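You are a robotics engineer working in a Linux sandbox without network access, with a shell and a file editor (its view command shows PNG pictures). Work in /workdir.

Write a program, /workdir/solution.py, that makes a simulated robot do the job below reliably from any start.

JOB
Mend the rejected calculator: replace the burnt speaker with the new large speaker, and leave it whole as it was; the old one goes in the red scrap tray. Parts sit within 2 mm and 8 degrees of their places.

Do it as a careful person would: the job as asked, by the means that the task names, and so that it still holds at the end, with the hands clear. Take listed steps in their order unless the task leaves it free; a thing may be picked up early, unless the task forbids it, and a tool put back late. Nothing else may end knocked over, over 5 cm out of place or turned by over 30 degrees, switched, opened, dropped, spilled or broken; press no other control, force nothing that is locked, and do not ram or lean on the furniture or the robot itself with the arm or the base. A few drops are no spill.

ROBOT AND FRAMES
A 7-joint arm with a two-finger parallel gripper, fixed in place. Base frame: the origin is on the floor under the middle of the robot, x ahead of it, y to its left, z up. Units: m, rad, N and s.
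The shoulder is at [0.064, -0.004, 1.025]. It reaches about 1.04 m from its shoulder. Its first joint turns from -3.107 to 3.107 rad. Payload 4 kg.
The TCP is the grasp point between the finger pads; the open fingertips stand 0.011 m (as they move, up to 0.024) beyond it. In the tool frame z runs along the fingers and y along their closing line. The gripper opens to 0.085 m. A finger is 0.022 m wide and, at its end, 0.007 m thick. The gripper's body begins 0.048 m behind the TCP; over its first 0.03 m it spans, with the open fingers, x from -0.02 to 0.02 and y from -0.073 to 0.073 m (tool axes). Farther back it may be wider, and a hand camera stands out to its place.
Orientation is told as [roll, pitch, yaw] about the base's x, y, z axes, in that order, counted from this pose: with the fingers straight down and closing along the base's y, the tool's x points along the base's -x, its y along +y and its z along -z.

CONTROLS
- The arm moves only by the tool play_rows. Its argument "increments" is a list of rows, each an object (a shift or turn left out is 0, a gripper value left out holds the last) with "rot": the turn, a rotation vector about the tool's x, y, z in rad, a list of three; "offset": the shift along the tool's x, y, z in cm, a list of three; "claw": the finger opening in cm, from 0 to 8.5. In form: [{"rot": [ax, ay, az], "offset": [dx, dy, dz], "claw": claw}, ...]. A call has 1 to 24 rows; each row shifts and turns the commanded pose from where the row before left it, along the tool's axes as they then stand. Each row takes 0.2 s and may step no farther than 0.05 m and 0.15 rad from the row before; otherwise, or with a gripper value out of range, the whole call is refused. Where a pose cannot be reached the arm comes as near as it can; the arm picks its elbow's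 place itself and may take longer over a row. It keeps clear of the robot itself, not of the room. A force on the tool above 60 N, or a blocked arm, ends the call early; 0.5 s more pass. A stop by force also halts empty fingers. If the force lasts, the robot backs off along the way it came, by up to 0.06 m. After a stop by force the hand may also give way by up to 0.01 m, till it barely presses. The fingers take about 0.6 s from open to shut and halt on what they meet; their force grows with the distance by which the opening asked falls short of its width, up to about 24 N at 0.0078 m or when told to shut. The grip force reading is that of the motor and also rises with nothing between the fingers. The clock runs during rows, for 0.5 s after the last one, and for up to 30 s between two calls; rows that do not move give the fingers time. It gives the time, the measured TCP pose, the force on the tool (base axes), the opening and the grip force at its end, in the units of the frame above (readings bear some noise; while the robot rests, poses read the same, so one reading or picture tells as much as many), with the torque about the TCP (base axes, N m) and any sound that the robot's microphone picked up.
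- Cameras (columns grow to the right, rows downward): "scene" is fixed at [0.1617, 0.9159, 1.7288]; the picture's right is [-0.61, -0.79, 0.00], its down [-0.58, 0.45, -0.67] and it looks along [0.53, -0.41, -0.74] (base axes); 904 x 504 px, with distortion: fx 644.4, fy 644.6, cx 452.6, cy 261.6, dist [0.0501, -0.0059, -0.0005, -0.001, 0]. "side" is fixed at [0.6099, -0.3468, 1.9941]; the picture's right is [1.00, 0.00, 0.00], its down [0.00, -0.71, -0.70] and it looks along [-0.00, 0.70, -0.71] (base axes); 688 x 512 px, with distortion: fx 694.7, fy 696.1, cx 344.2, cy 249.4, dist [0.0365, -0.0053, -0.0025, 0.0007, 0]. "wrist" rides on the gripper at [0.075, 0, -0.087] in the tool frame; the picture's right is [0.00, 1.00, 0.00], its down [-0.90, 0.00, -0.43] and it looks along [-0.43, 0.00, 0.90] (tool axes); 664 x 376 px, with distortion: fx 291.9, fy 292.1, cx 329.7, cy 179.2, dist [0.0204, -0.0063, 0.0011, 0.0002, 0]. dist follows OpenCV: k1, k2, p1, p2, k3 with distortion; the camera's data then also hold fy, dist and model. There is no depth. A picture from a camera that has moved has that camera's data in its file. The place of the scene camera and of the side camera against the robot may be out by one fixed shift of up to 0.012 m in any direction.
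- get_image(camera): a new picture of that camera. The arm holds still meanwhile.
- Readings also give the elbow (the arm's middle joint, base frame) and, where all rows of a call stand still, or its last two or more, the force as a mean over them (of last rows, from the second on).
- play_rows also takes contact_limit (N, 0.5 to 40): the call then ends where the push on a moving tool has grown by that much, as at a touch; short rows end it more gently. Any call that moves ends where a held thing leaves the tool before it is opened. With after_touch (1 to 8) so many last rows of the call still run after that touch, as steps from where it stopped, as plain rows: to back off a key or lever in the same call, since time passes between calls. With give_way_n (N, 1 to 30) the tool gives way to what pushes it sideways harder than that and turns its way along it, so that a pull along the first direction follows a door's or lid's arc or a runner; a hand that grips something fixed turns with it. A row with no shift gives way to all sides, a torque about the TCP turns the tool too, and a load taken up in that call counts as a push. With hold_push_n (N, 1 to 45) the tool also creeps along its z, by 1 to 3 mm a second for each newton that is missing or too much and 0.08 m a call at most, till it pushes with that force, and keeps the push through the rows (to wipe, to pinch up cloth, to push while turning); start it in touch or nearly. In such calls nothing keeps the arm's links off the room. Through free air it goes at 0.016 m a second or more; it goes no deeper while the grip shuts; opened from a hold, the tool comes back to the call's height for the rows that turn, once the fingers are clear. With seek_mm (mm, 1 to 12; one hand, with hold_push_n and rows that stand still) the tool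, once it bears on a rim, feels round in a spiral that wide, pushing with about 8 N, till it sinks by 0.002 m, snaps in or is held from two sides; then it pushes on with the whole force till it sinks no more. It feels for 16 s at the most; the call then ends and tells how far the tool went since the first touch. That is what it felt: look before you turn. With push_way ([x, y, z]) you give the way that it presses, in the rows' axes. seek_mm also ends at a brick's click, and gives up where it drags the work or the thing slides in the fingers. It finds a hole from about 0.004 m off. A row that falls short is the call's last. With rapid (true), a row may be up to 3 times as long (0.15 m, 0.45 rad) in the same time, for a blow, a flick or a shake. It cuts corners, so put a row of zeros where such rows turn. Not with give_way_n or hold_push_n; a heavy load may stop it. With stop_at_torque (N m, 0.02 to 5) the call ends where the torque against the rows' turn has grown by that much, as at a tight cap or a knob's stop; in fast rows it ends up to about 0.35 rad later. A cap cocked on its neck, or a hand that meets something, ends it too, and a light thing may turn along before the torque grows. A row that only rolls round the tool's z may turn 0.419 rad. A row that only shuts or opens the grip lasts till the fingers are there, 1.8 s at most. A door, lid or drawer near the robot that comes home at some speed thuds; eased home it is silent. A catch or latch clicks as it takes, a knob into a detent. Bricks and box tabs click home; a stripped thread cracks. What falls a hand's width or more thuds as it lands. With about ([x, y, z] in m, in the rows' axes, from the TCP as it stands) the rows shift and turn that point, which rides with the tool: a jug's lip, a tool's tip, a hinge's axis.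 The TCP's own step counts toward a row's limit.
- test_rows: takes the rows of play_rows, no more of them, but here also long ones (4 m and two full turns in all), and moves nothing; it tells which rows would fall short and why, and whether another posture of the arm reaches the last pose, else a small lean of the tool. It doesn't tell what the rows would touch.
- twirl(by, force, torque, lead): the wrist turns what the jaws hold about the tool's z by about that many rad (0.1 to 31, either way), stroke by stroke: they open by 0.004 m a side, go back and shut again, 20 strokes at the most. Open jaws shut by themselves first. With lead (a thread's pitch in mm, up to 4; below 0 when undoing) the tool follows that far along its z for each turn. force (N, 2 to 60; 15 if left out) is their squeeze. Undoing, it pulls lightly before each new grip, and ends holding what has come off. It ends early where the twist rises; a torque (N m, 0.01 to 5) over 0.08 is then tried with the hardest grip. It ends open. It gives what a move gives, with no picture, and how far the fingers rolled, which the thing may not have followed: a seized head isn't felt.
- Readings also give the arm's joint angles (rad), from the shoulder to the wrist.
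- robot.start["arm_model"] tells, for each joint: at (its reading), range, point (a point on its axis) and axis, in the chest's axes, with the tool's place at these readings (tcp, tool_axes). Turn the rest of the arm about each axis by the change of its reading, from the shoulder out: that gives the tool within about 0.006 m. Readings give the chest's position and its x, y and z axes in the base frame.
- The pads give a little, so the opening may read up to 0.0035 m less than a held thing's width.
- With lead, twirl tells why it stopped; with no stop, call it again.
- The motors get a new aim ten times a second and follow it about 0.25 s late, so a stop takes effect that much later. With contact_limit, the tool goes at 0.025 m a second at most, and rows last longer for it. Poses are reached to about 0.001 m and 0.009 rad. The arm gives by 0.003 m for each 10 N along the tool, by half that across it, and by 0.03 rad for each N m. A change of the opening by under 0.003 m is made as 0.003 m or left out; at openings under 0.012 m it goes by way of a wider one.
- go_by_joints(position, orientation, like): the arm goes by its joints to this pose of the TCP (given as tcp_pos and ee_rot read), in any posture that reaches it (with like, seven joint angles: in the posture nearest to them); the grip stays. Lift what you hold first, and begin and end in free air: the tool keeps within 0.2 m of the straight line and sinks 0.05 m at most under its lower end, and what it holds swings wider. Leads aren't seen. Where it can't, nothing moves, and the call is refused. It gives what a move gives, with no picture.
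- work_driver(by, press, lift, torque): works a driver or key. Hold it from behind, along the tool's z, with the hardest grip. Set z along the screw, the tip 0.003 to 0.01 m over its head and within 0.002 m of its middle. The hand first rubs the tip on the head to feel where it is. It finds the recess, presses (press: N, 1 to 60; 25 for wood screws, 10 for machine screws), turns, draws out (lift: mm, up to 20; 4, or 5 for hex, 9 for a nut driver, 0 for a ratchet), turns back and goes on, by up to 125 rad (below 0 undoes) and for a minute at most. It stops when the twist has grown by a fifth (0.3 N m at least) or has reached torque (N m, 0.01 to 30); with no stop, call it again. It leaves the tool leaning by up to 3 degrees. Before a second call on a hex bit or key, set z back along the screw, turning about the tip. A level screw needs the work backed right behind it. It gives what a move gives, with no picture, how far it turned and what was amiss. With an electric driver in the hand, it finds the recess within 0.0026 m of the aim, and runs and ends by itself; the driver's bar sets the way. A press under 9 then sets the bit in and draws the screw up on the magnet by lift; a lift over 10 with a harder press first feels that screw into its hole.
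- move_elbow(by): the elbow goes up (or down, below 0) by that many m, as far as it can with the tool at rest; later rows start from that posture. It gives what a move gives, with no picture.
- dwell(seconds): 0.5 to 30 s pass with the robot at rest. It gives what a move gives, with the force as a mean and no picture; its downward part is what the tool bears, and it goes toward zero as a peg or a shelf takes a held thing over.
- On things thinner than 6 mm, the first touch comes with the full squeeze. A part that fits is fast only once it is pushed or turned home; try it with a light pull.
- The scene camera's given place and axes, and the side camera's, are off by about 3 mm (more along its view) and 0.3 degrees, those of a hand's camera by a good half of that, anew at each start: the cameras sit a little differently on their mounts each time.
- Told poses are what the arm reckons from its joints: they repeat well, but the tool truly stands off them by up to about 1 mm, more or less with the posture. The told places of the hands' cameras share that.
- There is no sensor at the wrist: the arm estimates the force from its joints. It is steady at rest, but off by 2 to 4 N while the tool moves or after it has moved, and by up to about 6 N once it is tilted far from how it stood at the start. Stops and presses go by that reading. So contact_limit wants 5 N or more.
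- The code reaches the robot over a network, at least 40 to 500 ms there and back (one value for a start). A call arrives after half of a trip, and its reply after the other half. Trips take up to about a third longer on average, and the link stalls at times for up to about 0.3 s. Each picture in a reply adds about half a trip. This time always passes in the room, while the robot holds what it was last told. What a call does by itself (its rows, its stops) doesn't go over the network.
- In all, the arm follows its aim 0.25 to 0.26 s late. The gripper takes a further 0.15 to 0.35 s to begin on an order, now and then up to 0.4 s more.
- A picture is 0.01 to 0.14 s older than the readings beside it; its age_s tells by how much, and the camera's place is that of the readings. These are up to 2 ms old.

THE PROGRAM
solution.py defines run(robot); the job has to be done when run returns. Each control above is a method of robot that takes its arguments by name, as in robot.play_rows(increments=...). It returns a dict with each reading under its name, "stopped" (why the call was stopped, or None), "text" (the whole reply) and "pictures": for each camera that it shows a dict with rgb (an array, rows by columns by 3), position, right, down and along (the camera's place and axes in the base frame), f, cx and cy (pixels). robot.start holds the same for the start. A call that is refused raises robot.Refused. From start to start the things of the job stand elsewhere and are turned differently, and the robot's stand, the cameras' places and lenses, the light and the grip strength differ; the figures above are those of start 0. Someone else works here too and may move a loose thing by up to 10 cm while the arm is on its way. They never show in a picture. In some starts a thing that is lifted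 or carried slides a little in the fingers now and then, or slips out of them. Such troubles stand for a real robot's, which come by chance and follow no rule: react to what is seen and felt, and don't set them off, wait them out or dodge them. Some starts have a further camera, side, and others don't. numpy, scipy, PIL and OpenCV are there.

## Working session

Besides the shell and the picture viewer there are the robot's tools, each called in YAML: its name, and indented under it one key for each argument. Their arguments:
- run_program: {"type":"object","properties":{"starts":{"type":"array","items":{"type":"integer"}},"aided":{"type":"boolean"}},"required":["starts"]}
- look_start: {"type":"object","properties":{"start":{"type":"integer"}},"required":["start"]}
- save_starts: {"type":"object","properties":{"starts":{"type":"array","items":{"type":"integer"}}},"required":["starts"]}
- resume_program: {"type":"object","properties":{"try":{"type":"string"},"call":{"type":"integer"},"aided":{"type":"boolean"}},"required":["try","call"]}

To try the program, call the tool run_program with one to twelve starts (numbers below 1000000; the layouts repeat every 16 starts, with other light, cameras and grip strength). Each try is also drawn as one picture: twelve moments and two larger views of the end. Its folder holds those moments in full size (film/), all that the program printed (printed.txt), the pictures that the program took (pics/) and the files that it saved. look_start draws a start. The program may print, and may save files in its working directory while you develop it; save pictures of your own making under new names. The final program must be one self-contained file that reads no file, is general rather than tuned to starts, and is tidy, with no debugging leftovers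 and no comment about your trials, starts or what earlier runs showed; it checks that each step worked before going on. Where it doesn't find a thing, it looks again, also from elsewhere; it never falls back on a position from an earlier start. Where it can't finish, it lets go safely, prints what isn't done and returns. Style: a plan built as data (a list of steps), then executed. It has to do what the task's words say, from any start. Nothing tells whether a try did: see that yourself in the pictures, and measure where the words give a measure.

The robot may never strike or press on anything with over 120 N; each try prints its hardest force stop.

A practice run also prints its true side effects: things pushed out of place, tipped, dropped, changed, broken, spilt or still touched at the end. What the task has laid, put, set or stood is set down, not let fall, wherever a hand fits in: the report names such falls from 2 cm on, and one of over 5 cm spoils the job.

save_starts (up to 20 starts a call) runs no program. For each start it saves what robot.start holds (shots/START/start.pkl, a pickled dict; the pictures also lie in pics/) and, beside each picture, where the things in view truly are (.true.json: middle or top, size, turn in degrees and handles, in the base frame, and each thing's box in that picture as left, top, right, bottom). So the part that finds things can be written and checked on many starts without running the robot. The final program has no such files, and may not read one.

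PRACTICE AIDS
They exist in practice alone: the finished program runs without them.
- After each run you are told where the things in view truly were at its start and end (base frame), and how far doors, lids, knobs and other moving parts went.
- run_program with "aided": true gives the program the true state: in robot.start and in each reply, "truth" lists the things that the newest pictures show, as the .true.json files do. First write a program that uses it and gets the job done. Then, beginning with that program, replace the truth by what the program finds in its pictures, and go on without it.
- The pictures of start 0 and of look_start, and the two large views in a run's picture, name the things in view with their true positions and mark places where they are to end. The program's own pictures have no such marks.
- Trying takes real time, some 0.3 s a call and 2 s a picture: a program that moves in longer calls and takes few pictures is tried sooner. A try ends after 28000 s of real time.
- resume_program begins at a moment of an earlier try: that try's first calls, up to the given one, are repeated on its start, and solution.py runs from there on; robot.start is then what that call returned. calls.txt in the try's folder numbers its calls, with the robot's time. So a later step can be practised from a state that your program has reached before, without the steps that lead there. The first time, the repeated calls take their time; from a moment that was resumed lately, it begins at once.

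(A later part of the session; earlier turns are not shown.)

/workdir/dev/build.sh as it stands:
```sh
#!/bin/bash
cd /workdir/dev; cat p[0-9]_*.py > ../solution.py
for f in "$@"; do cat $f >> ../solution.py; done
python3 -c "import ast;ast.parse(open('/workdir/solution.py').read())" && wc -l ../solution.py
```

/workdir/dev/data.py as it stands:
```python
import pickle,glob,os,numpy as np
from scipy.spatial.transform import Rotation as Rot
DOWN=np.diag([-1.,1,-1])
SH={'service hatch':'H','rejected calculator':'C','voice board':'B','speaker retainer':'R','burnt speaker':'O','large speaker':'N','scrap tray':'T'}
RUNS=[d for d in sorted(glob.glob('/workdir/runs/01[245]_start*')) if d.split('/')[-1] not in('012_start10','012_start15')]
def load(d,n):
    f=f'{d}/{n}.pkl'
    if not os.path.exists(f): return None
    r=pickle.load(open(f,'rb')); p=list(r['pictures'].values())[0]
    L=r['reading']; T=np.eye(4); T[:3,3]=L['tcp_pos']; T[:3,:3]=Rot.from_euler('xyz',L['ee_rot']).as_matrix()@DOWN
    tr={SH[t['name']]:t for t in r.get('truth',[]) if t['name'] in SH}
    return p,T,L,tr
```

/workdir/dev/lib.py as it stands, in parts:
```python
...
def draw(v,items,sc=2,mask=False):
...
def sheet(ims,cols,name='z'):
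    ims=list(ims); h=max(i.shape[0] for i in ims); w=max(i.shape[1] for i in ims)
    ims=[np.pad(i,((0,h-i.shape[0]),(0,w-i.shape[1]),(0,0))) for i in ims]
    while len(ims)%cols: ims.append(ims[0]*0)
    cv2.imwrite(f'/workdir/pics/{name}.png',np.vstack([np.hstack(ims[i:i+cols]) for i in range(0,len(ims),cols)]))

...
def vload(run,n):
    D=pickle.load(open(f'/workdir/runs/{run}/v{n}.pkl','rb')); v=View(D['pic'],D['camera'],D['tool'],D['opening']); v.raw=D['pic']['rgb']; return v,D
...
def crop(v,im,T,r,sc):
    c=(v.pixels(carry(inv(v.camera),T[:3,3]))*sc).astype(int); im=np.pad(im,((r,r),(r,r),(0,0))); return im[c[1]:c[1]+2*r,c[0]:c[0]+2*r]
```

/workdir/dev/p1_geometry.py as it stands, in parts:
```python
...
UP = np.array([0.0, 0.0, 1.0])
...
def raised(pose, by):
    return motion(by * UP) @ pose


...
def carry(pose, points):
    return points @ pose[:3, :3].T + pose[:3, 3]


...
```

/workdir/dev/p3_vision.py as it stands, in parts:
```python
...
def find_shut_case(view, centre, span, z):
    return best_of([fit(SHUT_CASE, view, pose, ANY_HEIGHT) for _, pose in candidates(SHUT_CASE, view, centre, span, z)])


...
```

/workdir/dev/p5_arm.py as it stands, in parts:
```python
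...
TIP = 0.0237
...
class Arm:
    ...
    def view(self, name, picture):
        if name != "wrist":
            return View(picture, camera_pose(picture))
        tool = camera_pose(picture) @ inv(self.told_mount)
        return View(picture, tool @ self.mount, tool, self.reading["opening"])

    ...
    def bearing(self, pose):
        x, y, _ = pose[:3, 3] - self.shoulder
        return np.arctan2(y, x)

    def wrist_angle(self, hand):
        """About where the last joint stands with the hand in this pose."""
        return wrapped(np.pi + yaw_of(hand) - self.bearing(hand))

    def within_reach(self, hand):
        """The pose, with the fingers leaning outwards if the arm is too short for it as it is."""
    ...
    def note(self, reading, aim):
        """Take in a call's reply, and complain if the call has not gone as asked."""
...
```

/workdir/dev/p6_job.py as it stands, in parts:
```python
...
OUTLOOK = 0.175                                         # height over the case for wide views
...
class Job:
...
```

run_program:
  starts: [0,1,2,4,5,7,8,10]
  aided: true

```text
start 0: the program ran to its end; ended at 526 s after 320 calls; force stops 0; side effects: none; picture: runs/034_start0/film.png
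truly, at the start (base frame, m): large speaker middle [0.501, 0.382, 0.767], turned -126.0 degrees; service hatch middle [0.463, 0.52, 0.804], turned -45.0 degrees; red scrap tray top [0.643, 0.385, 0.764], turned -67.0 degrees; rejected calculator middle [0.463, 0.52, 0.783], turned -45.0 degrees; scrap tray middle [0.643, 0.385, 0.772], turned -67.0 degrees
truly, at the end (base frame, m): large speaker middle [0.477, 0.489, 0.782], turned -67.0 degrees; speaker retainer middle [0.548, 0.34, 0.765], turned -134.0 degrees; service hatch middle [0.309, 0.605, 0.768], turned -135.0 degrees; burnt speaker middle [0.649, 0.378, 0.776], turned -142.0 degrees; red scrap tray top [0.643, 0.385, 0.764], turned -67.0 degrees; scrap tray middle [0.643, 0.385, 0.772], turned -67.0 degrees; hand brush middle [0.7, 0.488, 0.799], turned -42.0 degrees; rejected calculator middle [0.463, 0.52, 0.783], turned -45.0 degrees; marker pen middle [0.643, 0.644, 0.769], turned -39.0 degrees; cross screwdriver middle [0.693, 0.693, 0.775], turned -49.0 degrees; masking tape middle [0.891, 0.566, 0.772], turned -45.0 degrees
truly, parts that move: desk fan vanes turns from 0 (shut) to 180 (open) degrees: 0 at the start, 0 to 0 on the way, 0 at the end; desk fan speed dial turns from 0 (shut) to 120 (open) degrees: 0 at the start, 0 to 0 on the way, 0 at the end; top drawer unit drawer slides from 0 (shut) to 455 (open) mm: 0 at the start, 0 to 0 on the way, 0 at the end
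take the hatch off: the hatch slipped out of the fingers
take the hatch off: the hatch is not where it was
take the voice board out: the voice board slipped out of the fingers
take the voice board out: the voice board is not where it was
take the retainer out: the retainer slipped out of the fingers
take the retainer out: the retainer is not where it was
lay the burnt speaker in the scrap tray: the burnt speaker slipped out of the fingers
lay the burnt speaker in the scrap tray: the burnt speaker has tumbled over
put the new speaker in: the new speaker slipped out of the fingers
put the new speaker in: the new speaker has tumbled over
put the new speaker in: stopped in row 7: the force on the tool changed by as much as was asked; the commanded pose now lies on the row's line, as far along as the tool got
put the new speaker in: the new speaker has tumbled over
put the new speaker in: stopped in row 7: the force on the tool changed by as much as was asked; the commanded pose now lies on the row's line, as far along as the tool got
put the new speaker in: the new speaker has tumbled over
put the new speaker in: stopped in row 6: the force on the tool changed by as much as was asked; the commanded pose now lies on the row's line, as far along as the tool got
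put the new speaker in: the new speaker has tumbled over
put the new speaker in: stopped in row 7: the force on the tool changed by as much as was asked; the commanded pose now lies on the row's line, as far along as the tool got
put the new speaker in: the new speaker has tumbled over
put the new speaker in: stopped in row 8: the force on the tool changed by as much as was asked; the commanded pose now lies on the row's line, as far along as the tool got
put the new speaker in: the new speaker has tumbled over
put the new speaker in: stopped in row 7: the force on the tool changed by as much as was asked; the commanded pose now lies on the row's line, as far along as the tool got
put the new speaker in: the new speaker has tumbled over
Stopped, because every attempt failed. Not done: put the new speaker in; put the retainer back; put the voice board back; put the hatch back; take the hand away.
calls 305 pics 84 t 526 cpu 86

start 1: the program ran to its end; ended at 545 s after 426 calls; force stops 0; side effects: none; picture: runs/034_start1/film.png
truly, at the start (base frame, m): large speaker middle [0.623, 0.212, 0.767], turned -28.0 degrees; service hatch middle [0.534, 0.378, 0.804], turned -45.0 degrees; red scrap tray top [0.718, 0.143, 0.764], turned -72.0 degrees; rejected calculator middle [0.534, 0.378, 0.783], turned -45.0 degrees; red reject bin middle [0.212, 0.707, 0.822], turned -45.0 degrees
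truly, at the end (base frame, m): large speaker middle [0.534, 0.377, 0.777], turned -45.0 degrees; service hatch middle [0.534, 0.378, 0.804], turned -45.0 degrees; burnt speaker middle [0.696, 0.155, 0.771], turned 66.0 degrees; red scrap tray top [0.718, 0.143, 0.764], turned -72.0 degrees; rejected calculator middle [0.534, 0.378, 0.783], turned -45.0 degrees; marker pen middle [0.714, 0.502, 0.769], turned -39.0 degrees; hand brush middle [0.771, 0.346, 0.799], turned -42.0 degrees; cross screwdriver middle [0.764, 0.552, 0.775], turned -49.0 degrees; scrap tray middle [0.718, 0.143, 0.772], turned -72.0 degrees; pliers middle [0.816, 0.601, 0.768], turned -37.0 degrees; desk fan vanes middle [0.572, 0.771, 1.025], turned to 0.0 degrees (shut 0.0, open 180.0); desk fan speed dial middle [0.544, 0.766, 0.807], turned to 0.0 degrees (shut 0.0, open 120.0); desk fan middle [0.613, 0.779, 0.959], turned -80.0 degrees
truly, parts that move: desk fan vanes turns from 0 (shut) to 180 (open) degrees: 0 at the start, 0 to 0 on the way, 0 at the end; desk fan speed dial turns from 0 (shut) to 120 (open) degrees: 0 at the start, 0 to 0 on the way, 0 at the end; top drawer unit drawer slides from 0 (shut) to 455 (open) mm: 0 at the start, 0 to 0 on the way, 0 at the end
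take the hatch off: the hatch slipped out of the fingers
take the hatch off: the hatch is not where it was
take the voice board out: the voice board slipped out of the fingers
take the voice board out: the voice board is not where it was
take the retainer out: the retainer slipped out of the fingers
take the retainer out: the retainer is not where it was
lay the burnt speaker in the scrap tray: the burnt speaker slipped out of the fingers
lay the burnt speaker in the scrap tray: the burnt speaker has tumbled over
put the new speaker in: the new speaker slipped out of the fingers
put the new speaker in: the new speaker is not where it was
put the retainer back: the retainer slipped out of the fingers
put the retainer back: the retainer is not where it was
put the retainer back: the retainer did not latch
put the retainer back: the retainer did not latch
put the retainer back: the retainer is not where it was
put the voice board back: the voice board slipped out of the fingers
put the voice board back: the voice board is not where it was
put the hatch back: the hatch slipped out of the fingers
put the hatch back: the hatch is not where it was
The calculator has its new speaker and is whole again; the burnt one is in the scrap tray.
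calls 402 pics 83 t 545 cpu 31

start 2: the program ran to its end; ended at 560 s after 437 calls; force stops 1, the hardest at 60 N; side effects: none; picture: runs/034_start2/film.png
truly, at the start (base frame, m): large speaker middle [0.486, 0.338, 0.767], turned 91.0 degrees; service hatch middle [0.428, 0.485, 0.804], turned -45.0 degrees; red scrap tray top [0.597, 0.293, 0.764], turned -54.0 degrees; rejected calculator middle [0.428, 0.485, 0.783], turned -45.0 degrees
truly, at the end (base frame, m): large speaker middle [0.428, 0.485, 0.777], turned 137.0 degrees; service hatch middle [0.428, 0.485, 0.804], turned -45.0 degrees; burnt speaker middle [0.596, 0.295, 0.771], turned -44.0 degrees; red scrap tray top [0.597, 0.293, 0.764], turned -54.0 degrees; rejected calculator middle [0.428, 0.485, 0.783], turned -45.0 degrees; marker pen middle [0.608, 0.608, 0.769], turned -39.0 degrees; hand brush middle [0.665, 0.453, 0.799], turned -42.0 degrees; scrap tray middle [0.597, 0.293, 0.772], turned -54.0 degrees; cross screwdriver middle [0.657, 0.658, 0.775], turned -49.0 degrees; pliers middle [0.71, 0.708, 0.768], turned -37.0 degrees; desk fan vanes middle [0.466, 0.878, 1.025], turned to 0.0 degrees (shut 0.0, open 180.0); desk fan speed dial middle [0.437, 0.873, 0.807], turned to 0.0 degrees (shut 0.0, open 120.0); desk fan middle [0.506, 0.885, 0.959], turned -80.0 degrees
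truly, parts that move: desk fan vanes turns from 0 (shut) to 180 (open) degrees: 0 at the start, 0 to 0 on the way, 0 at the end; desk fan speed dial turns from 0 (shut) to 120 (open) degrees: 0 at the start, 0 to 0 on the way, 0 at the end; top drawer unit drawer slides from 0 (shut) to 455 (open) mm: 0 at the start, 0 to 0 on the way, 0 at the end
take the hatch off: the hatch slipped out of the fingers
take the hatch off: the hatch is not where it was
take the voice board out: the voice board slipped out of the fingers
take the voice board out: the voice board is not where it was
take the retainer out: the retainer slipped out of the fingers
take the retainer out: the retainer is not where it was
lay the burnt speaker in the scrap tray: the burnt speaker slipped out of the fingers
lay the burnt speaker in the scrap tray: the burnt speaker is not where it was
lay the burnt speaker in the scrap tray: the burnt speaker is not where it was
put the new speaker in: the new speaker slipped out of the fingers
put the new speaker in: the new speaker is not where it was
put the new speaker in: stopped in row 1: the force on the tool passed its limit at 60 N (the readings are from after the stop); the commanded pose is now the measured one
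put the new speaker in: the new speaker has tumbled over
put the new speaker in: the new speaker has tumbled over
put the new speaker in: the new speaker is not where it was
put the retainer back: the retainer slipped out of the fingers
put the retainer back: the retainer is not where it was
put the voice board back: the voice board slipped out of the fingers
put the voice board back: the voice board is not where it was
put the hatch back: the hatch slipped out of the fingers
put the hatch back: the hatch is not where it was
The calculator has its new speaker and is whole again; the burnt one is in the scrap tray.
calls 413 pics 95 t 560 cpu 48

start 4: the program ran to its end; ended at 597 s after 349 calls; force stops 0; side effects: none; picture: runs/034_start4/film.png
truly, at the start (base frame, m): large speaker middle [0.539, 0.33, 0.767], turned 27.0 degrees; service hatch middle [0.463, 0.52, 0.804], turned -45.0 degrees; red scrap tray top [0.614, 0.412, 0.764], turned -90.0 degrees
truly, at the end (base frame, m): large speaker middle [0.471, 0.49, 0.778], turned 124.0 degrees; speaker retainer middle [0.605, 0.284, 0.765], turned -135.0 degrees; service hatch middle [0.309, 0.605, 0.768], turned -135.0 degrees; burnt speaker middle [0.617, 0.411, 0.771], turned -145.0 degrees; red scrap tray top [0.615, 0.412, 0.764], turned -91.0 degrees; rejected calculator middle [0.463, 0.519, 0.783], turned -45.0 degrees; scrap tray middle [0.615, 0.412, 0.772], turned -91.0 degrees; marker pen middle [0.643, 0.644, 0.769], turned -39.0 degrees; hand brush middle [0.7, 0.488, 0.799], turned -42.0 degrees; cross screwdriver middle [0.693, 0.693, 0.775], turned -49.0 degrees; pliers middle [0.745, 0.743, 0.768], turned -37.0 degrees; desk fan vanes middle [0.501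, 0.913, 1.025], turned to 0.0 degrees (shut 0.0, open 180.0); desk fan speed dial middle [0.473, 0.908, 0.807], turned to 0.0 degrees (shut 0.0, open 120.0); desk fan middle [0.542, 0.92, 0.959], turned -80.0 degrees
truly, parts that move: desk fan vanes turns from 0 (shut) to 180 (open) degrees: 0 at the start, 0 to 0 on the way, 0 at the end; desk fan speed dial turns from 0 (shut) to 120 (open) degrees: 0 at the start, 0 to 0 on the way, 0 at the end
take the hatch off: the hatch slipped out of the fingers
take the hatch off: the hatch is not where it was
take the voice board out: the voice board slipped out of the fingers
take the voice board out: the voice board is not where it was
take the retainer out: the retainer slipped out of the fingers
take the retainer out: the retainer is not where it was
lay the burnt speaker in the scrap tray: the burnt speaker slipped out of the fingers
lay the burnt speaker in the scrap tray: the burnt speaker has tumbled over
lay the burnt speaker in the scrap tray: the scrap tray is not where it was
lay the burnt speaker in the scrap tray: the scrap tray is not where it was
lay the burnt speaker in the scrap tray: the burnt speaker has tumbled over
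put the new speaker in: the new speaker is not where it was
put the new speaker in: the new speaker slipped out of the fingers
put the new speaker in: the new speaker has tumbled over
put the new speaker in: stopped in row 7: the force on the tool changed by as much as was asked; the commanded pose now lies on the row's line, as far along as the tool got
put the new speaker in: the new speaker has tumbled over
put the new speaker in: stopped in row 7: the force on the tool changed by as much as was asked; the commanded pose now lies on the row's line, as far along as the tool got
put the new speaker in: the new speaker has tumbled over
put the new speaker in: stopped in row 7: the force on the tool changed by as much as was asked; the commanded pose now lies on the row's line, as far along as the tool got
put the new speaker in: the new speaker has tumbled over
put the new speaker in: stopped in row 5: the force on the tool changed by as much as was asked; the commanded pose now lies on the row's line, as far along as the tool got
put the new speaker in: the new speaker has tumbled over
put the new speaker in: stopped in row 6: the force on the tool changed by as much as was asked; the commanded pose now lies on the row's line, as far along as the tool got
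put the new speaker in: the new speaker has tumbled over
put the new speaker in: stopped in row 7: the force on the tool changed by as much as was asked; the commanded pose now lies on the row's line, as far along as the tool got
Stopped, because every attempt failed. Not done: put the new speaker in; put the retainer back; put the voice board back; put the hatch back; take the hand away.
calls 334 pics 92 t 597 cpu 90

start 5: the program ran to its end; ended at 519 s after 409 calls; force stops 0; side effects: none; picture: runs/034_start5/film.png
truly, at the start (base frame, m): large speaker middle [0.434, 0.295, 0.767], turned 1.0 degrees; service hatch middle [0.392, 0.449, 0.804], turned -45.0 degrees; red scrap tray top [0.567, 0.235, 0.764], turned -27.0 degrees; red reject bin middle [0.07, 0.778, 0.822], turned -45.0 degrees; rejected calculator middle [0.392, 0.449, 0.783], turned -45.0 degrees
truly, at the end (base frame, m): large speaker middle [0.392, 0.449, 0.777], turned -180.0 degrees; service hatch middle [0.392, 0.449, 0.804], turned -45.0 degrees; burnt speaker middle [0.568, 0.234, 0.771], turned 168.0 degrees; red scrap tray top [0.567, 0.235, 0.764], turned -27.0 degrees; rejected calculator middle [0.392, 0.449, 0.783], turned -45.0 degrees; marker pen middle [0.573, 0.573, 0.769], turned -39.0 degrees; hand brush middle [0.629, 0.417, 0.799], turned -42.0 degrees; scrap tray middle [0.567, 0.235, 0.772], turned -27.0 degrees; cross screwdriver middle [0.622, 0.622, 0.775], turned -49.0 degrees; pliers middle [0.675, 0.672, 0.768], turned -37.0 degrees; desk fan vanes middle [0.43, 0.842, 1.025], turned to 0.0 degrees (shut 0.0, open 180.0); desk fan speed dial middle [0.402, 0.837, 0.807], turned to 0.0 degrees (shut 0.0, open 120.0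); desk fan middle [0.471, 0.85, 0.959], turned -80.0 degrees
truly, parts that move: desk fan vanes turns from 0 (shut) to 180 (open) degrees: 0 at the start, 0 to 0 on the way, 0 at the end; desk fan speed dial turns from 0 (shut) to 120 (open) degrees: 0 at the start, 0 to 0 on the way, 0 at the end; top drawer unit drawer slides from 0 (shut) to 455 (open) mm: 0 at the start, 0 to 0 on the way, 0 at the end
take the hatch off: the hatch slipped out of the fingers
take the hatch off: the hatch is not where it was
take the voice board out: the voice board slipped out of the fingers
take the voice board out: the voice board is not where it was
take the voice board out: the voice board slipped out of the fingers
take the voice board out: the voice board is not where it was
take the retainer out: the retainer slipped out of the fingers
take the retainer out: the retainer is not where it was
lay the burnt speaker in the scrap tray: the burnt speaker slipped out of the fingers
lay the burnt speaker in the scrap tray: the burnt speaker has tumbled over
lay the burnt speaker in the scrap tray: the burnt speaker has tumbled over
put the new speaker in: the new speaker slipped out of the fingers
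put the new speaker in: the new speaker is not where it was
put the new speaker in: the new speaker has to be taken afresh
put the retainer back: the retainer slipped out of the fingers
put the retainer back: the retainer is not where it was
put the retainer back: the retainer has to be taken afresh
put the voice board back: the voice board slipped out of the fingers
put the voice board back: the voice board is not where it was
put the hatch back: the hatch slipped out of the fingers
put the hatch back: the hatch is not where it was
The calculator has its new speaker and is whole again; the burnt one is in the scrap tray.
calls 385 pics 95 t 519 cpu 41

start 7: the program ran to its end; ended at 414 s after 339 calls; force stops 0; side effects: none; picture: runs/034_start7/film.png
truly, at the start (base frame, m): large speaker middle [0.601, 0.352, 0.767], turned 114.0 degrees; service hatch middle [0.534, 0.52, 0.804], turned -45.0 degrees; red scrap tray top [0.703, 0.424, 0.764], turned -49.0 degrees
truly, at the end (base frame, m): large speaker middle [0.533, 0.52, 0.777], turned 135.0 degrees; service hatch middle [0.534, 0.52, 0.804], turned -45.0 degrees; burnt speaker middle [0.703, 0.425, 0.771], turned -50.0 degrees; red scrap tray top [0.703, 0.424, 0.764], turned -49.0 degrees; rejected calculator middle [0.534, 0.52, 0.783], turned -45.0 degrees; scrap tray middle [0.703, 0.424, 0.772], turned -49.0 degrees; marker pen middle [0.714, 0.644, 0.769], turned -39.0 degrees; hand brush middle [0.771, 0.488, 0.799], turned -42.0 degrees; cross screwdriver middle [0.763, 0.693, 0.775], turned -49.0 degrees; pliers middle [0.816, 0.743, 0.768], turned -37.0 degrees; desk fan vanes middle [0.572, 0.913, 1.025], turned to 0.0 degrees (shut 0.0, open 180.0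); desk fan speed dial middle [0.543, 0.908, 0.807], turned to 0.0 degrees (shut 0.0, open 120.0); desk fan middle [0.613, 0.92, 0.959], turned -80.0 degrees
truly, parts that move: desk fan vanes turns from 0 (shut) to 180 (open) degrees: 0 at the start, 0 to 0 on the way, 0 at the end; desk fan speed dial turns from 0 (shut) to 120 (open) degrees: 0 at the start, 0 to 0 on the way, 0 at the end; top drawer unit drawer slides from 0 (shut) to 455 (open) mm: 0 at the start, 0 to 0 on the way, 0 at the end
take the hatch off: the hatch slipped out of the fingers
take the hatch off: the hatch is not where it was
take the voice board out: the voice board slipped out of the fingers
take the voice board out: the voice board is not where it was
take the retainer out: the retainer slipped out of the fingers
take the retainer out: the retainer is not where it was
lay the burnt speaker in the scrap tray: the burnt speaker slipped out of the fingers
lay the burnt speaker in the scrap tray: the burnt speaker is not where it was
put the new speaker in: the new speaker slipped out of the fingers
put the new speaker in: the new speaker is not where it was
put the retainer back: the retainer slipped out of the fingers
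put the retainer back: the retainer is not where it was
put the voice board back: the voice board slipped out of the fingers
put the voice board back: the voice board is not where it was
put the hatch back: the hatch is not where it was
put the hatch back: the hatch slipped out of the fingers
put the hatch back: the hatch is not where it was
The calculator has its new speaker and is whole again; the burnt one is in the scrap tray.
calls 315 pics 74 t 414 cpu 19

start 8: the program ran to its end; ended at 464 s after 367 calls; force stops 0; side effects: none; picture: runs/034_start8/film.png
truly, at the start (base frame, m): large speaker middle [0.543, 0.316, 0.767], turned -105.0 degrees; service hatch middle [0.428, 0.414, 0.804], turned -45.0 degrees; red scrap tray top [0.62, 0.235, 0.764], turned -26.0 degrees; scrap tray middle [0.62, 0.235, 0.772], turned -26.0 degrees
truly, at the end (base frame, m): large speaker middle [0.427, 0.414, 0.777], turned -89.0 degrees; service hatch middle [0.428, 0.413, 0.804], turned -45.0 degrees; burnt speaker middle [0.619, 0.232, 0.771], turned -25.0 degrees; red scrap tray top [0.62, 0.235, 0.764], turned -26.0 degrees; rejected calculator middle [0.428, 0.413, 0.783], turned -45.0 degrees; marker pen middle [0.608, 0.538, 0.769], turned -39.0 degrees; hand brush middle [0.665, 0.382, 0.799], turned -42.0 degrees; scrap tray middle [0.62, 0.235, 0.772], turned -26.0 degrees; cross screwdriver middle [0.657, 0.587, 0.775], turned -49.0 degrees; pliers middle [0.71, 0.637, 0.768], turned -37.0 degrees; desk fan vanes middle [0.466, 0.807, 1.025], turned to 0.0 degrees (shut 0.0, open 180.0); desk fan speed dial middle [0.437, 0.802, 0.807], turned to 0.0 degrees (shut 0.0, open 120.0); desk fan middle [0.507, 0.814,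 0.959], turned -80.0 degrees
truly, parts that move: desk fan vanes turns from 0 (shut) to 180 (open) degrees: 0 at the start, 0 to 0 on the way, 0 at the end; desk fan speed dial turns from 0 (shut) to 120 (open) degrees: 0 at the start, 0 to 0 on the way, 0 at the end; top drawer unit drawer slides from 0 (shut) to 455 (open) mm: 0 at the start, 0 to 0 on the way, 0 at the end
take the hatch off: the hatch slipped out of the fingers
take the hatch off: the hatch is not where it was
take the voice board out: the voice board slipped out of the fingers
take the voice board out: the voice board is not where it was
take the retainer out: the retainer slipped out of the fingers
take the retainer out: the retainer is not where it was
lay the burnt speaker in the scrap tray: the burnt speaker slipped out of the fingers
lay the burnt speaker in the scrap tray: the burnt speaker is not where it was
lay the burnt speaker in the scrap tray: the burnt speaker is not where it was
put the new speaker in: the new speaker slipped out of the fingers
put the new speaker in: the new speaker is not where it was
put the new speaker in: the new speaker is not where it was
put the retainer back: the retainer slipped out of the fingers
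put the retainer back: the retainer is not where it was
put the retainer back: the retainer has to be taken afresh
put the voice board back: the voice board slipped out of the fingers
put the voice board back: the voice board is not where it was
put the hatch back: the hatch slipped out of the fingers
put the hatch back: the hatch is not where it was
The calculator has its new speaker and is whole again; the burnt one is in the scrap tray.
calls 343 pics 85 t 464 cpu 28

start 10: the program ran to its end; ended at 606 s after 416 calls; force stops 0; side effects: none; picture: runs/034_start10/film.png
truly, at the start (base frame, m): large speaker middle [0.565, 0.343, 0.767], turned -70.0 degrees; service hatch middle [0.498, 0.485, 0.804], turned -45.0 degrees; red scrap tray top [0.659, 0.272, 0.764], turned -59.0 degrees
truly, at the end (base frame, m): large speaker middle [0.499, 0.484, 0.777], turned 0.0 degrees; service hatch middle [0.498, 0.485, 0.804], turned -45.0 degrees; burnt speaker middle [0.659, 0.274, 0.771], turned -60.0 degrees; red scrap tray top [0.659, 0.272, 0.764], turned -59.0 degrees; rejected calculator middle [0.498, 0.485, 0.783], turned -45.0 degrees; marker pen middle [0.679, 0.608, 0.769], turned -39.0 degrees; hand brush middle [0.735, 0.453, 0.799], turned -42.0 degrees; scrap tray middle [0.659, 0.272, 0.772], turned -59.0 degrees; cross screwdriver middle [0.728, 0.658, 0.775], turned -49.0 degrees; pliers middle [0.781, 0.708, 0.768], turned -37.0 degrees; desk fan vanes middle [0.536, 0.878, 1.025], turned to 0.0 degrees (shut 0.0, open 180.0); desk fan speed dial middle [0.508, 0.873, 0.807], turned to 0.0 degrees (shut 0.0, open 120.0); desk fan middle [0.577, 0.885, 0.959], turned -80.0 degrees
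truly, parts that move: desk fan vanes turns from 0 (shut) to 180 (open) degrees: 0 at the start, 0 to 0 on the way, 0 at the end; desk fan speed dial turns from 0 (shut) to 120 (open) degrees: 0 at the start, 0 to 0 on the way, 0 at the end; top drawer unit drawer slides from 0 (shut) to 455 (open) mm: 0 at the start, 0 to 0 on the way, 0 at the end
find the calculator: out of reach, approached as far as the arm can
take the hatch off: the hatch slipped out of the fingers
take the hatch off: the hatch is not where it was
take the voice board out: the voice board slipped out of the fingers
take the voice board out: the voice board is not where it was
take the voice board out: something is in the way of the voice board
take the retainer out: the retainer slipped out of the fingers
take the retainer out: the retainer is not where it was
lay the burnt speaker in the scrap tray: the burnt speaker slipped out of the fingers
lay the burnt speaker in the scrap tray: the burnt speaker is not where it was
put the new speaker in: the new speaker slipped out of the fingers
put the new speaker in: the new speaker has tumbled over
put the new speaker in: the new speaker has tumbled over
put the new speaker in: the new speaker is not where it was
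put the retainer back: the retainer slipped out of the fingers
put the retainer back: the retainer is not where it was
put the voice board back: the voice board slipped out of the fingers
put the voice board back: the voice board is not where it was
put the hatch back: the hatch is not where it was
put the hatch back: the hatch slipped out of the fingers
put the hatch back: the hatch is not where it was
The calculator has its new speaker and is whole again; the burnt one is in the scrap tray.
calls 391 pics 90 t 606 cpu 37
```

```bash
cd /workdir && cat dev/lib.py | head -60; for d in runs/034_start0 runs/034_start4; do echo $d; awk '/STEP put the new/{p=1} p' $d/log.txt | grep -E "SAB|underside|EXC|grip|look|resight" | head -32 | cut -c1-170; done; head -20 runs/034_start10/log.txt | cut -c1-200
```

```text
import glob,sys
sys.path.insert(0,'/workdir/dev')
for f in sorted(glob.glob('/workdir/dev/p[0-9]_*.py')): exec(compile(open(f).read(),f,'exec'))
from data import *
np.set_printoptions(precision=2,suppress=True,linewidth=200)
_s=pickle.load(open('/workdir/shots/1/start.pkl','rb'))
_T=motion(_s['tcp_pos']); _T[:3,:3]=Rot.from_euler('xyz',_s['ee_rot']).as_matrix()@DOWN
MOUNT=np.linalg.inv(_T)@camera_pose(_s['pictures']['wrist'])
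def view(d,n,err=np.eye(4)):
    r=load(d,n)
    if r is None: return None,None
    p,T,L,tr=r; c=camera_pose(p); v=View(p,c@err,c@np.linalg.inv(MOUNT),L['opening']); v.raw=p['rgb']; return v,tr
def tpose(t,top=False): return upright([*t['centre'][:2],t['foot_top_z'][1 if top else 0]],np.radians(t['yaw']))
def topdown(v,T,z,ur,vr,res):
    U,V=np.meshgrid(np.arange(ur[0],ur[1]+res/2,res),np.arange(vr[1],vr[0]-res/2,-res))
    c,ok=v.sample(carry(T,np.stack([U,V,U*0+z],-1)*MM)); return c,ok
def draw(v,items,sc=2,mask=False):
    im=cv2.resize(v.raw[:,:,::-1],None,fx=sc,fy=sc,interpolation=cv2.INTER_CUBIC); im=(255*(im/255.)**0.75).astype(np.uint8)
    if mask:
        U,V=np.meshgrid(np.arange(im.shape[1]),np.arange(im.shape[0])); px=(np.stack([U,V],-1)+0.5)/sc-0.5
        loc=np.concatenate([(px-v.centre)/v.focal,np.ones(U.shape+(1,))],-1)*0.3
        m=v.shows(loc,px).astype(np.uint8); im[cv2.morphologyEx(m,cv2.MORPH_GRADIENT,np.ones((2,2)))>0]=(255,0,255)
    for model,T in items:
        pl=np.linalg.inv(v.camera)@T; px=v.pixels(carry(pl,model.points)); sh,e,n,st=v.edges(model,pl,2)
        for a,s,b,w in zip(px,sh,e,st):
            if s: cv2.circle(im,tuple(np.round(((a+0.5)*sc-0.5)*16).astype(int)),20,(0,255,255) if w>0.5 and np.linalg.norm(a-b)<1 else (0,0,255),-1,cv2.LINE_AA,4)
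    return im
def sheet(ims,cols,name='z'):
    ims=list(ims); h=max(i.shape[0] for i in ims); w=max(i.shape[1] for i in ims)
    ims=[np.pad(i,((0,h-i.shape[0]),(0,w-i.shape[1]),(0,0))) for i in ims]
    while len(ims)%cols: ims.append(ims[0]*0)
    cv2.imwrite(f'/workdir/pics/{name}.png',np.vstack([np.hstack(ims[i:i+cols]) for i in range(0,len(ims),cols)]))

TH={'H':HATCH,'B':BOARD,'R':RETAINER,'O':BURNT_SPEAKER,'N':NEW_SPEAKER,'T':TRAY}
def moved(pose,shift): return motion(shift)@pose
def vload(run,n):
    D=pickle.load(open(f'/workdir/runs/{run}/v{n}.pkl','rb')); v=View(D['pic'],D['camera'],D['tool'],D['opening']); v.raw=D['pic']['rgb']; return v,D
def vall(pat):
    import os,re
    for d in sorted(glob.glob('/workdir/runs/'+pat)):
        for n in range(len(glob.glob(d+'/v*.pkl'))): yield os.path.basename(d),n
def crop(v,im,T,r,sc):
    c=(v.pixels(carry(inv(v.camera),T[:3,3]))*sc).astype(int); im=np.pad(im,((r,r),(r,r),(0,0))); return im[c[1]:c[1]+2*r,c[0]:c[0]+2*r]
runs/034_start0
166  231.9  grip new speaker [0.  0.  4.7] turn -135 w 18 op 29 odd 0.00 awk 0.14
168  234.9    look wrist 40
168  234.9  resight new speaker True (124.2,-72.3,-40.0 y53.9 l-0.0,0.0)  TRUE(124.5,-72.1,-39.2 y-81.0  t0)
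170  237.5    look wrist 41
170  237.5  resight new speaker True (124.5,-72.3,-40.0 y54.3 l-0.0,0.0)  TRUE(124.5,-72.1,-39.2 y-81.0  t0)
173  242.2 SAB new speaker 8 12  TRUE(31.8,-12.0,-24.2 y-22.0  t131)
173  242.2 EXC Dropped the new speaker slipped out of the fingers
175  248.9  grip new speaker [0.  0.  4.7] turn 0 w 18 op 29 odd 0.00 awk 0.00
178  250.9    look wrist 42
182  255.1    look wrist 43
184  261.8    look wrist 44
186  268.3    look wrist 45
188  272.0    look wrist 46
190  275.2    look wrist 47
190  275.2  find underside (33.3,-16.3,-13.1 y-131.6 l39.8,14.1) m 0.77 s 0.80
190  275.2 EXC Moved the new speaker has tumbled over
191  279.2  grip new speaker [0.5 0.  4.7] turn 0 w 36 op 42 odd 1.50 awk 11.78
193  284.7 EXC Retry stopped in row 7: the force on the tool changed by as much as was asked; the commanded pose now lies on the row's line, as far along as the tool got
195  287.1  grip new speaker [-6.3  0.   4.7] turn 0 w 18 op 24 odd 2.20 awk 7.08
197  288.6    look wrist 48
201  294.9    look wrist 49
203  301.6    look wrist 50
205  308.4    look wrist 51
207  311.9    look wrist 52
209  315.0    look wrist 53
209  315.0  find underside (33.1,-16.7,-12.2 y-30.6 l40.1,13.6) m 0.77 s 0.80
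209  315.0 EXC Moved the new speaker has tumbled over
210  318.9  grip new speaker [0.5 0.  4.7] turn 0 w 36 op 42 odd 1.50 awk 12.44
212  324.4 EXC Retry stopped in row 7: the force on the tool changed by as much as was asked; the commanded pose now lies on the row's line, as far along as the tool got
214  326.9  grip new speaker [-6.3  0.   4.7] turn 0 w 18 op 24 odd 2.20 awk 6.99
216  328.3    look wrist 54
220  334.3    look wrist 55
runs/034_start4
206  313.2  grip new speaker [0.  0.  4.7] turn -135 w 18 op 29 odd 0.00 awk 0.26
208  315.7    look wrist 52
208  315.7  resight new speaker True (188.0,-81.7,-40.0 y72.2 l0.0,-0.0)  TRUE(187.8,-80.6,-38.3 y71.9  t0)
210  318.5    look wrist 53
210  318.5  resight new speaker False (134.6,-83.8,-40.0 y69.7 l0.0,-0.0)  TRUE(135.5,-81.9,-38.3 y69.9  t0)
210  318.5 EXC Moved the new speaker is not where it was
211  320.8  grip new speaker [0.  0.  4.7] turn -135 w 18 op 29 odd 0.00 awk 0.27
213  322.1    look wrist 54
213  322.1  resight new speaker True (135.5,-83.3,-40.0 y70.2 l0.0,-0.0)  TRUE(135.5,-81.9,-38.3 y69.9  t0)
215  325.0    look wrist 55
215  325.0  resight new speaker True (135.6,-83.6,-40.0 y70.4 l0.0,-0.0)  TRUE(135.5,-81.9,-38.3 y69.9  t0)
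218  329.7 SAB new speaker 6 10  TRUE(26.1,-14.4,-27.3 y168.9  t178)
218  329.7 EXC Dropped the new speaker slipped out of the fingers
220  336.4  grip new speaker [0.  0.  4.7] turn 0 w 18 op 29 odd 0.00 awk 0.00
223  338.6    look wrist 56
227  343.5    look wrist 57
229  350.6    look wrist 58
231  357.8    look wrist 59
233  362.0    look wrist 60
235  365.9    look wrist 61
235  365.9  find underside (26.4,-14.7,-13.9 y-15.3 l2.5,0.6) m 0.95 s 0.80
235  365.9 EXC Moved the new speaker has tumbled over
236  370.6  grip new speaker [0.5 0.  3.2] turn 0 w 36 op 42 odd 1.50 awk 9.63
238  376.6 EXC Retry stopped in row 7: the force on the tool changed by as much as was asked; the commanded pose now lies on the row's line, as far along as the tool got
240  379.3  grip new speaker [0.  0.  4.7] turn 135 w 18 op 24 odd 0.50 awk 4.54
242  384.0    look wrist 62
246  390.0    look wrist 63
248  397.3    look wrist 64
250  404.7    look wrist 65
252  409.1    look wrist 66
254  413.0    look wrist 67
254  413.0  find underside (26.4,-14.8,-13.9 y-134.9 l2.6,0.9) m 0.95 s 0.80
  0    0.0 STEP find the calculator
  0    0.0  case? (495.8,487.9,801.4 y-44.9 l-0.0,-0.0) m 0.87 s 0.84
  1    4.5    arm (464.7,65.7,1030.5 y67.0 l0.2,0.1) lag 0.0 F[1.  0.9 0.7] op 85.2 q7 3.06 dev -1.08  
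  1    4.5 EXC Retry out of reach, approached as far as the arm can
  1    4.5  case? (495.8,487.9,801.4 y-44.9 l-0.0,-0.0) m 0.87 s 0.84
  2   13.1    arm (495.9,487.6,976.2 y-45.1 l-0.1,-0.1) lag -0.2 F[1.6 1.  0. ] op 85.2 q7 1.56 dev 0.05  
  3   13.1    look wrist 0
  3   13.1  case? (498.5,482.8,793.2 y-45.1 l0.0,0.0) m 0.99 s 0.92
  3   13.1 STEP calibrate the hand camera
  4   19.3    arm (-0.7,0.2,44.5 y179.9 l0.0,0.1) lag -1.5 F[ 1.1  0.4 -0.7] op 85.2 q7 -1.33 dev 0.29  
  5   20.2    arm (-0.6,0.2,44.9 y180.0 l0.0,0.1) lag -1.1 F[ 1.   0.4 -0.6] op 85.2 q7 -1.33 dev 0.29  
  6   20.2    look wrist 1
  7   24.2    arm (-0.9,0.2,44.9 y-90.1 l0.0,0.1) lag -1.1 F[1.2 0.5 0.1] op 85.2 q7 0.12 dev 0.17  
  8   24.2    look wrist 2
  9   28.1    arm (-0.5,0.5,44.9 y-0.1 l-0.1,0.2) lag -1.1 F[ 1.8  1.8 -0.4] op 85.2 q7 1.55 dev 0.03  
 10   28.1    look wrist 3
 10   28.1 STEP feel the height of the case
 11   29.5    arm (0.0,0.1,30.2 y-0.1 l-0.1,0.2) lag 0.2 F[ 1.6  0.9 -0.3] op 85.2 q7 1.55 dev 0.03  
 12   31.2    arm (0.2,-0.1,29.9 y-0.1 l-0.1,0.2) lag -0.1 F[ 1.6  1.  -0.6] op 28.4 q7 1.55 dev 0.03  
 13   32.6    arm (-0.2,-0.4,11.8 y-0.1 l-0.1,0.2) lag -0.2 F[ 1.4  2.  -0.7] op 28.4 q7 1.55 dev 0.03  
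```

```bash
cd /workdir && head -5 runs/034_start10/calls.txt | cut -c1-600; grep -l "out of reach" runs/*/log.txt; ls runs/034_start10 | head -20
```

```text
1 4.5 s play_rows
2 13.1 s go_by_joints
3 13.4 s get_image
4 19.3 s play_rows
5 20.2 s play_rows
runs/024_start5/log.txt
runs/034_start10/log.txt
calls.txt
film
film.png
log.txt
pics
printed.txt
solution.py
v0.pkl
v1.pkl
v10.pkl
v11.pkl
v12.pkl
v13.pkl
v14.pkl
v15.pkl
v16.pkl
v17.pkl
v18.pkl
v19.pkl
v2.pkl
```

```bash
cd /workdir && cat > /tmp/a.py <<'E'
exec(open('/workdir/dev/lib.py').read())
ims=[]
for run,ns in (('034_start0',(42,43,44)),('034_start4',(56,57,58))):
    for n in ns:
        v,D=vload(run,n); im=draw(v,[],2); ims.append(crop(v,im,D['case'],220,2))
sheet(ims,3)
E
python3 /tmp/a.py
```

```text
(no output)
```

View /workdir/pics/z.png

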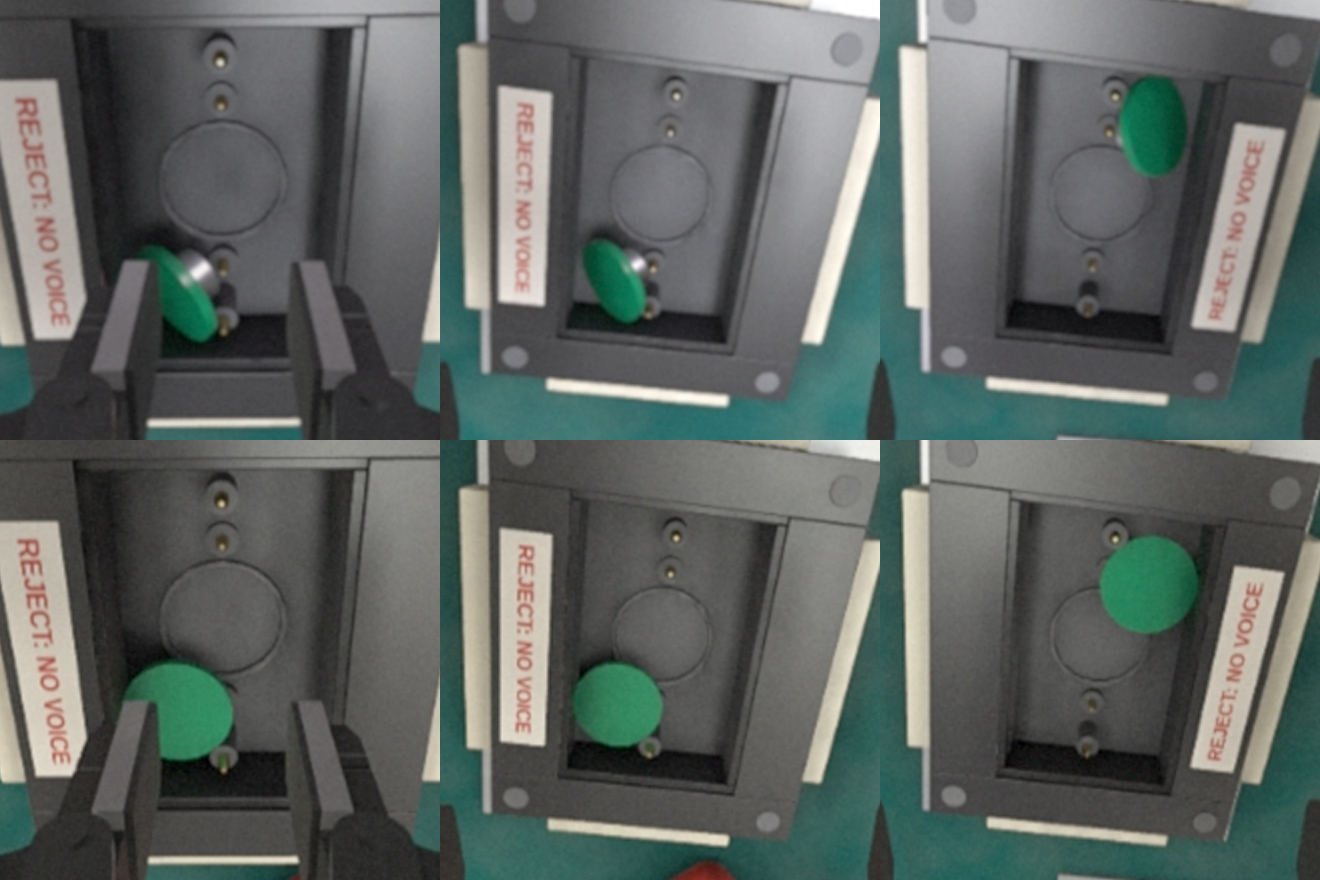

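```bash
cd /workdir && for d in runs/0{17,20,27,3}*; do if head -1 $d/calls.txt | grep -q play_rows; then echo $d; sed -n 2,5p $d/log.txt | cut -c1-140; fi; done; python3 - <<'E'
import pickle,glob,numpy as np
np.set_printoptions(precision=2,suppress=True,linewidth=200)
for k in range(0,32):
    try: s=pickle.load(open(f'/workdir/shots/{k}/start.pkl','rb'))
    except Exception: continue
    print(k,np.array(s['tcp_pos']),np.array(s['ee_rot']),np.array(s['joint angles']))
E
```

```text
runs/034_start10
  0    0.0  case? (495.8,487.9,801.4 y-44.9 l-0.0,-0.0) m 0.87 s 0.84
  1    4.5    arm (464.7,65.7,1030.5 y67.0 l0.2,0.1) lag 0.0 F[1.  0.9 0.7] op 85.2 q7 3.06 dev -1.08  
  1    4.5 EXC Retry out of reach, approached as far as the arm can
  1    4.5  case? (495.8,487.9,801.4 y-44.9 l-0.0,-0.0) m 0.87 s 0.84
0 [0.34 0.31 1.09] [0. 0. 0.] [ 0.78  0.25 -0.06  1.42  0.02  1.47  2.3 ]
1 [0.28 0.37 1.08] [0. 0. 0.] [ 1.01  0.28 -0.03  1.42  0.01  1.44  2.1 ]
2 [0.21 0.31 1.1 ] [0. 0. 0.] [1.13 0.08 0.   1.59 0.   1.47 2.01]
3 [0.25 0.39 1.05] [ 0. -0. -0.] [ 1.11  0.3  -0.01  1.5   0.    1.34  2.02]
4 [0.45 0.07 1.04] [0. 0. 0.] [-0.59  0.43 -1.12  1.58  0.4   1.39  2.57]
5 [0.03 0.46 1.03] [-0.  0.  0.] [1.64 0.38 0.   1.45 0.   1.31 1.5 ]
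6 [0.2  0.41 1.07] [0. 0. 0.] [ 1.21  0.3  -0.03  1.42  0.01  1.42  1.9 ]
7 [0.45 0.1  1.05] [-0. -0.  0.] [-0.11  0.27 -0.48  1.57  0.13  1.34  2.75]
8 [0.46 0.04 1.12] [0. 0. 0.] [-0.75  0.57 -1.5   1.38  0.57  1.7   2.49]
9 [0.3  0.34 1.1 ] [0. 0. 0.] [ 0.96  0.24  0.02  1.4  -0.01  1.5   2.2 ]
10 [ 0.46 -0.05  1.07] [0. 0. 0.] [ 2.1  -0.76  1.39  1.56  0.75  1.7   2.49]
11 [0.4  0.22 1.11] [0. 0. 0.] [ 0.27  0.25 -0.39  1.39  0.1   1.52  2.49]
12 [0.15 0.35 1.09] [0. 0. 0.] [ 1.31  0.11 -0.02  1.6   0.    1.44  1.82]
13 [0.43 0.17 1.07] [ 0.  0. -0.] [ 0.    0.27 -0.56  1.5   0.14  1.42  2.58]
14 [0.13 0.41 1.12] [-0.  0.  0.] [ 1.46  0.26  0.09  1.33 -0.02  1.56  1.77]
15 [0.46 0.01 1.12] [ 0. -0. -0.] [ 2.24 -0.67  1.42  1.42  0.68  1.77  2.44]
```

```bash
cd /workdir && awk '/STEP put the new/{p=1} p' runs/034_start2/log.txt | grep -B28 -A6 "60 N" | head -60 | cut -c1-190
```

```text
198  256.0  grip new speaker [0.  0.  4.7] turn 0 w 18 op 29 odd 0.00 awk 0.00
199  257.0    arm (25.7,-10.2,35.8 y0.1 l-0.3,-0.6) lag -0.5 F[ 0.1  0.1 -0.7] op 28.9 q7 1.42 dev -0.06  
200  258.0    arm (24.2,-10.1,36.9 y0.1 l0.0,-0.2) lag 0.6 F[-0.3 -0.7 -1.1] op 28.9 q7 1.42 dev -0.05  
201  258.0    look wrist 47
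201  258.0  settle (34.3,-8.7,0.0 y0.3 l-0.0,-0.0) m 0.00 s 0.58
201  258.0  find (95.1,-114.2,-25.9 y67.0 l8.9,-16.1) m 0.26 s 0.57
202  260.1    arm (24.1,-10.1,36.9 y0.1 l0.0,-0.2) lag 0.3 F[-0.6 -0.5 -1. ] op 85.2 q7 1.42 dev -0.05  
203  261.0    arm (23.4,-9.4,45.2 y0.1 l0.1,-0.2) lag 0.2 F[-0.3 -0.1 -1.7] op 85.2 q7 1.42 dev -0.05  
204  262.2    arm (23.9,-11.0,90.1 y5.6 l0.3,0.1) lag 0.1 F[ 0.7 -1.3  0.2] op 85.2 q7 1.51 dev -0.06  
205  262.2    look wrist 48
205  262.2  find (105.6,-26.0,-36.0 y78.2 l-0.0,-0.0) m 0.19 s 0.62
206  268.8    arm (24.4,-10.8,90.1 y-174.6 l0.1,-0.1) lag 0.1 F[-0.3  0.1  0. ] op 85.2 q7 -1.29 dev 0.28  
207  268.8    look wrist 49
207  268.8  find (100.3,-26.4,-31.4 y42.4 l-1.3,43.1) m 0.83 s 0.60
207  268.8  resight new speaker False (100.3,-26.4,-31.4 y-2.6 l-1.3,43.1)  TRUE(104.8,-26.4,-28.0 y123.1 l t45)
207  268.8 EXC Moved the new speaker is not where it was
208  271.5    arm (24.4,-10.8,90.2 y-174.5 l0.1,0.0) lag 0.1 F[-0.1  0.2  0. ] op 29.3 q7 -1.29 dev 0.28  
208  271.5  grip new speaker [0.  0.  4.7] turn 0 w 18 op 29 odd 0.00 awk 0.00
209  276.9    arm (106.5,-24.3,32.4 y-21.8 l-0.8,38.1) lag 0.2 F[ 2.3  0.8 -0.4] op 28.9 q7 1.67 dev 0.44  
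210  278.3    arm (116.9,-25.9,25.0 y-2.7 l-0.6,43.3) lag -0.0 F[ 2.3  0.3 -2.1] op 28.9 q7 2.01 dev 0.43  
211  278.3    look wrist 50
211  278.3  settle (99.0,-26.3,-28.2 y-2.6 l-1.6,44.5) m 0.87 s 0.60
211  278.3  resight new speaker True (99.0,-26.3,-28.2 y-2.6 l-1.6,44.5)  TRUE(104.8,-26.4,-28.0 y123.1 l t45)
212  280.6    arm (115.5,-25.8,-11.1 y-3.1 l-1.3,44.7) lag -0.6 F[1.7 0.6 0.9] op 28.9 q7 2.04 dev 0.46  
213  280.6    look wrist 51
213  280.6  settle (98.9,-26.1,-26.9 y-2.8 l-1.2,44.9) m 0.82 s 0.55
213  280.6  resight new speaker True (98.9,-26.1,-26.9 y-2.8 l-1.2,44.9)  TRUE(104.8,-26.4,-28.0 y123.1 l t45)
214  282.2    arm (102.6,-25.5,-23.1 y-2.9 l-1.0,45.1) lag 0.5 F[1.5 0.2 0.5] op 29.3 q7 2.05 dev 0.49  
215  283.4    arm (104.4,-24.9,-20.9 y-3.0 l-0.8,44.9) lag 0.0 F[ 5.7 -0.9  2.6] op 17.9 q7 2.05 dev 0.49  stopped in row 1: the force on the tool passed its limit at 60 N (the readings are 
215  283.4 EXC Retry stopped in row 1: the force on the tool passed its limit at 60 N (the readings are from after the stop); the commanded pose is now the measured one
216  284.8    arm (103.0,-25.4,23.9 y-2.9 l-1.0,45.1) lag -1.1 F[ 2.  -0.5 -1.6] op 17.9 q7 2.00 dev 0.45  
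217  285.8    arm (103.0,-25.4,23.9 y-2.9 l-1.0,45.1) lag -0.6 F[ 2.1 -0.5 -1.6] op 28.3 q7 2.00 dev 0.45  
217  285.8  grip new speaker [0.  0.  4.7] turn 0 w 18 op 29 odd 0.00 awk 0.80
218  286.7    arm (115.9,-25.9,24.2 y-2.5 l-1.6,45.4) lag -0.8 F[ 1.5  0.4 -1.2] op 28.3 q7 2.00 dev 0.42  
219  286.7    look wrist 52
219  286.7  settle (100.0,-25.7,-30.0 y-2.0 l-0.0,-0.0) m 0.00 s 0.63
```

```bash
cd /workdir && cat > dev/x_jump.py <<'E'

def run(robot):
    job=Job(robot); arm=job.arm
    pictures = robot.start["pictures"]
    views = [arm.view(name, pictures[name]) for name in sorted(pictures)]
    s=find_shut_case(views[0], arm.shoulder, 0.8, 0.8); target=arm.within_reach(raised(s.pose,OUTLOOK))
    def go(target):
        try:
            r=robot.go_by_joints(position=carry(target, TIP * UP).tolist(),
                orientation=Rotation.from_matrix(target[:3, :3]).as_euler("xyz").tolist(),
                like=[arm.bearing(target), 0.7, 0, 0.9, 0, 1.4, arm.wrist_angle(target)])
            arm.note(r,target); print('ok',np.round(r['joint angles'],2),r['t']); return True
        except robot.Refused as e: print('refused',e); return False
    print(np.round(robot.start['joint angles'],2))
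    for k in range(3):
        if go(target): return
    for k in range(3):
        if go(raised(target,0.03*(k+1))): return
E
dev/build.sh x_jump.py
```

```text
1422 ../solution.py
```

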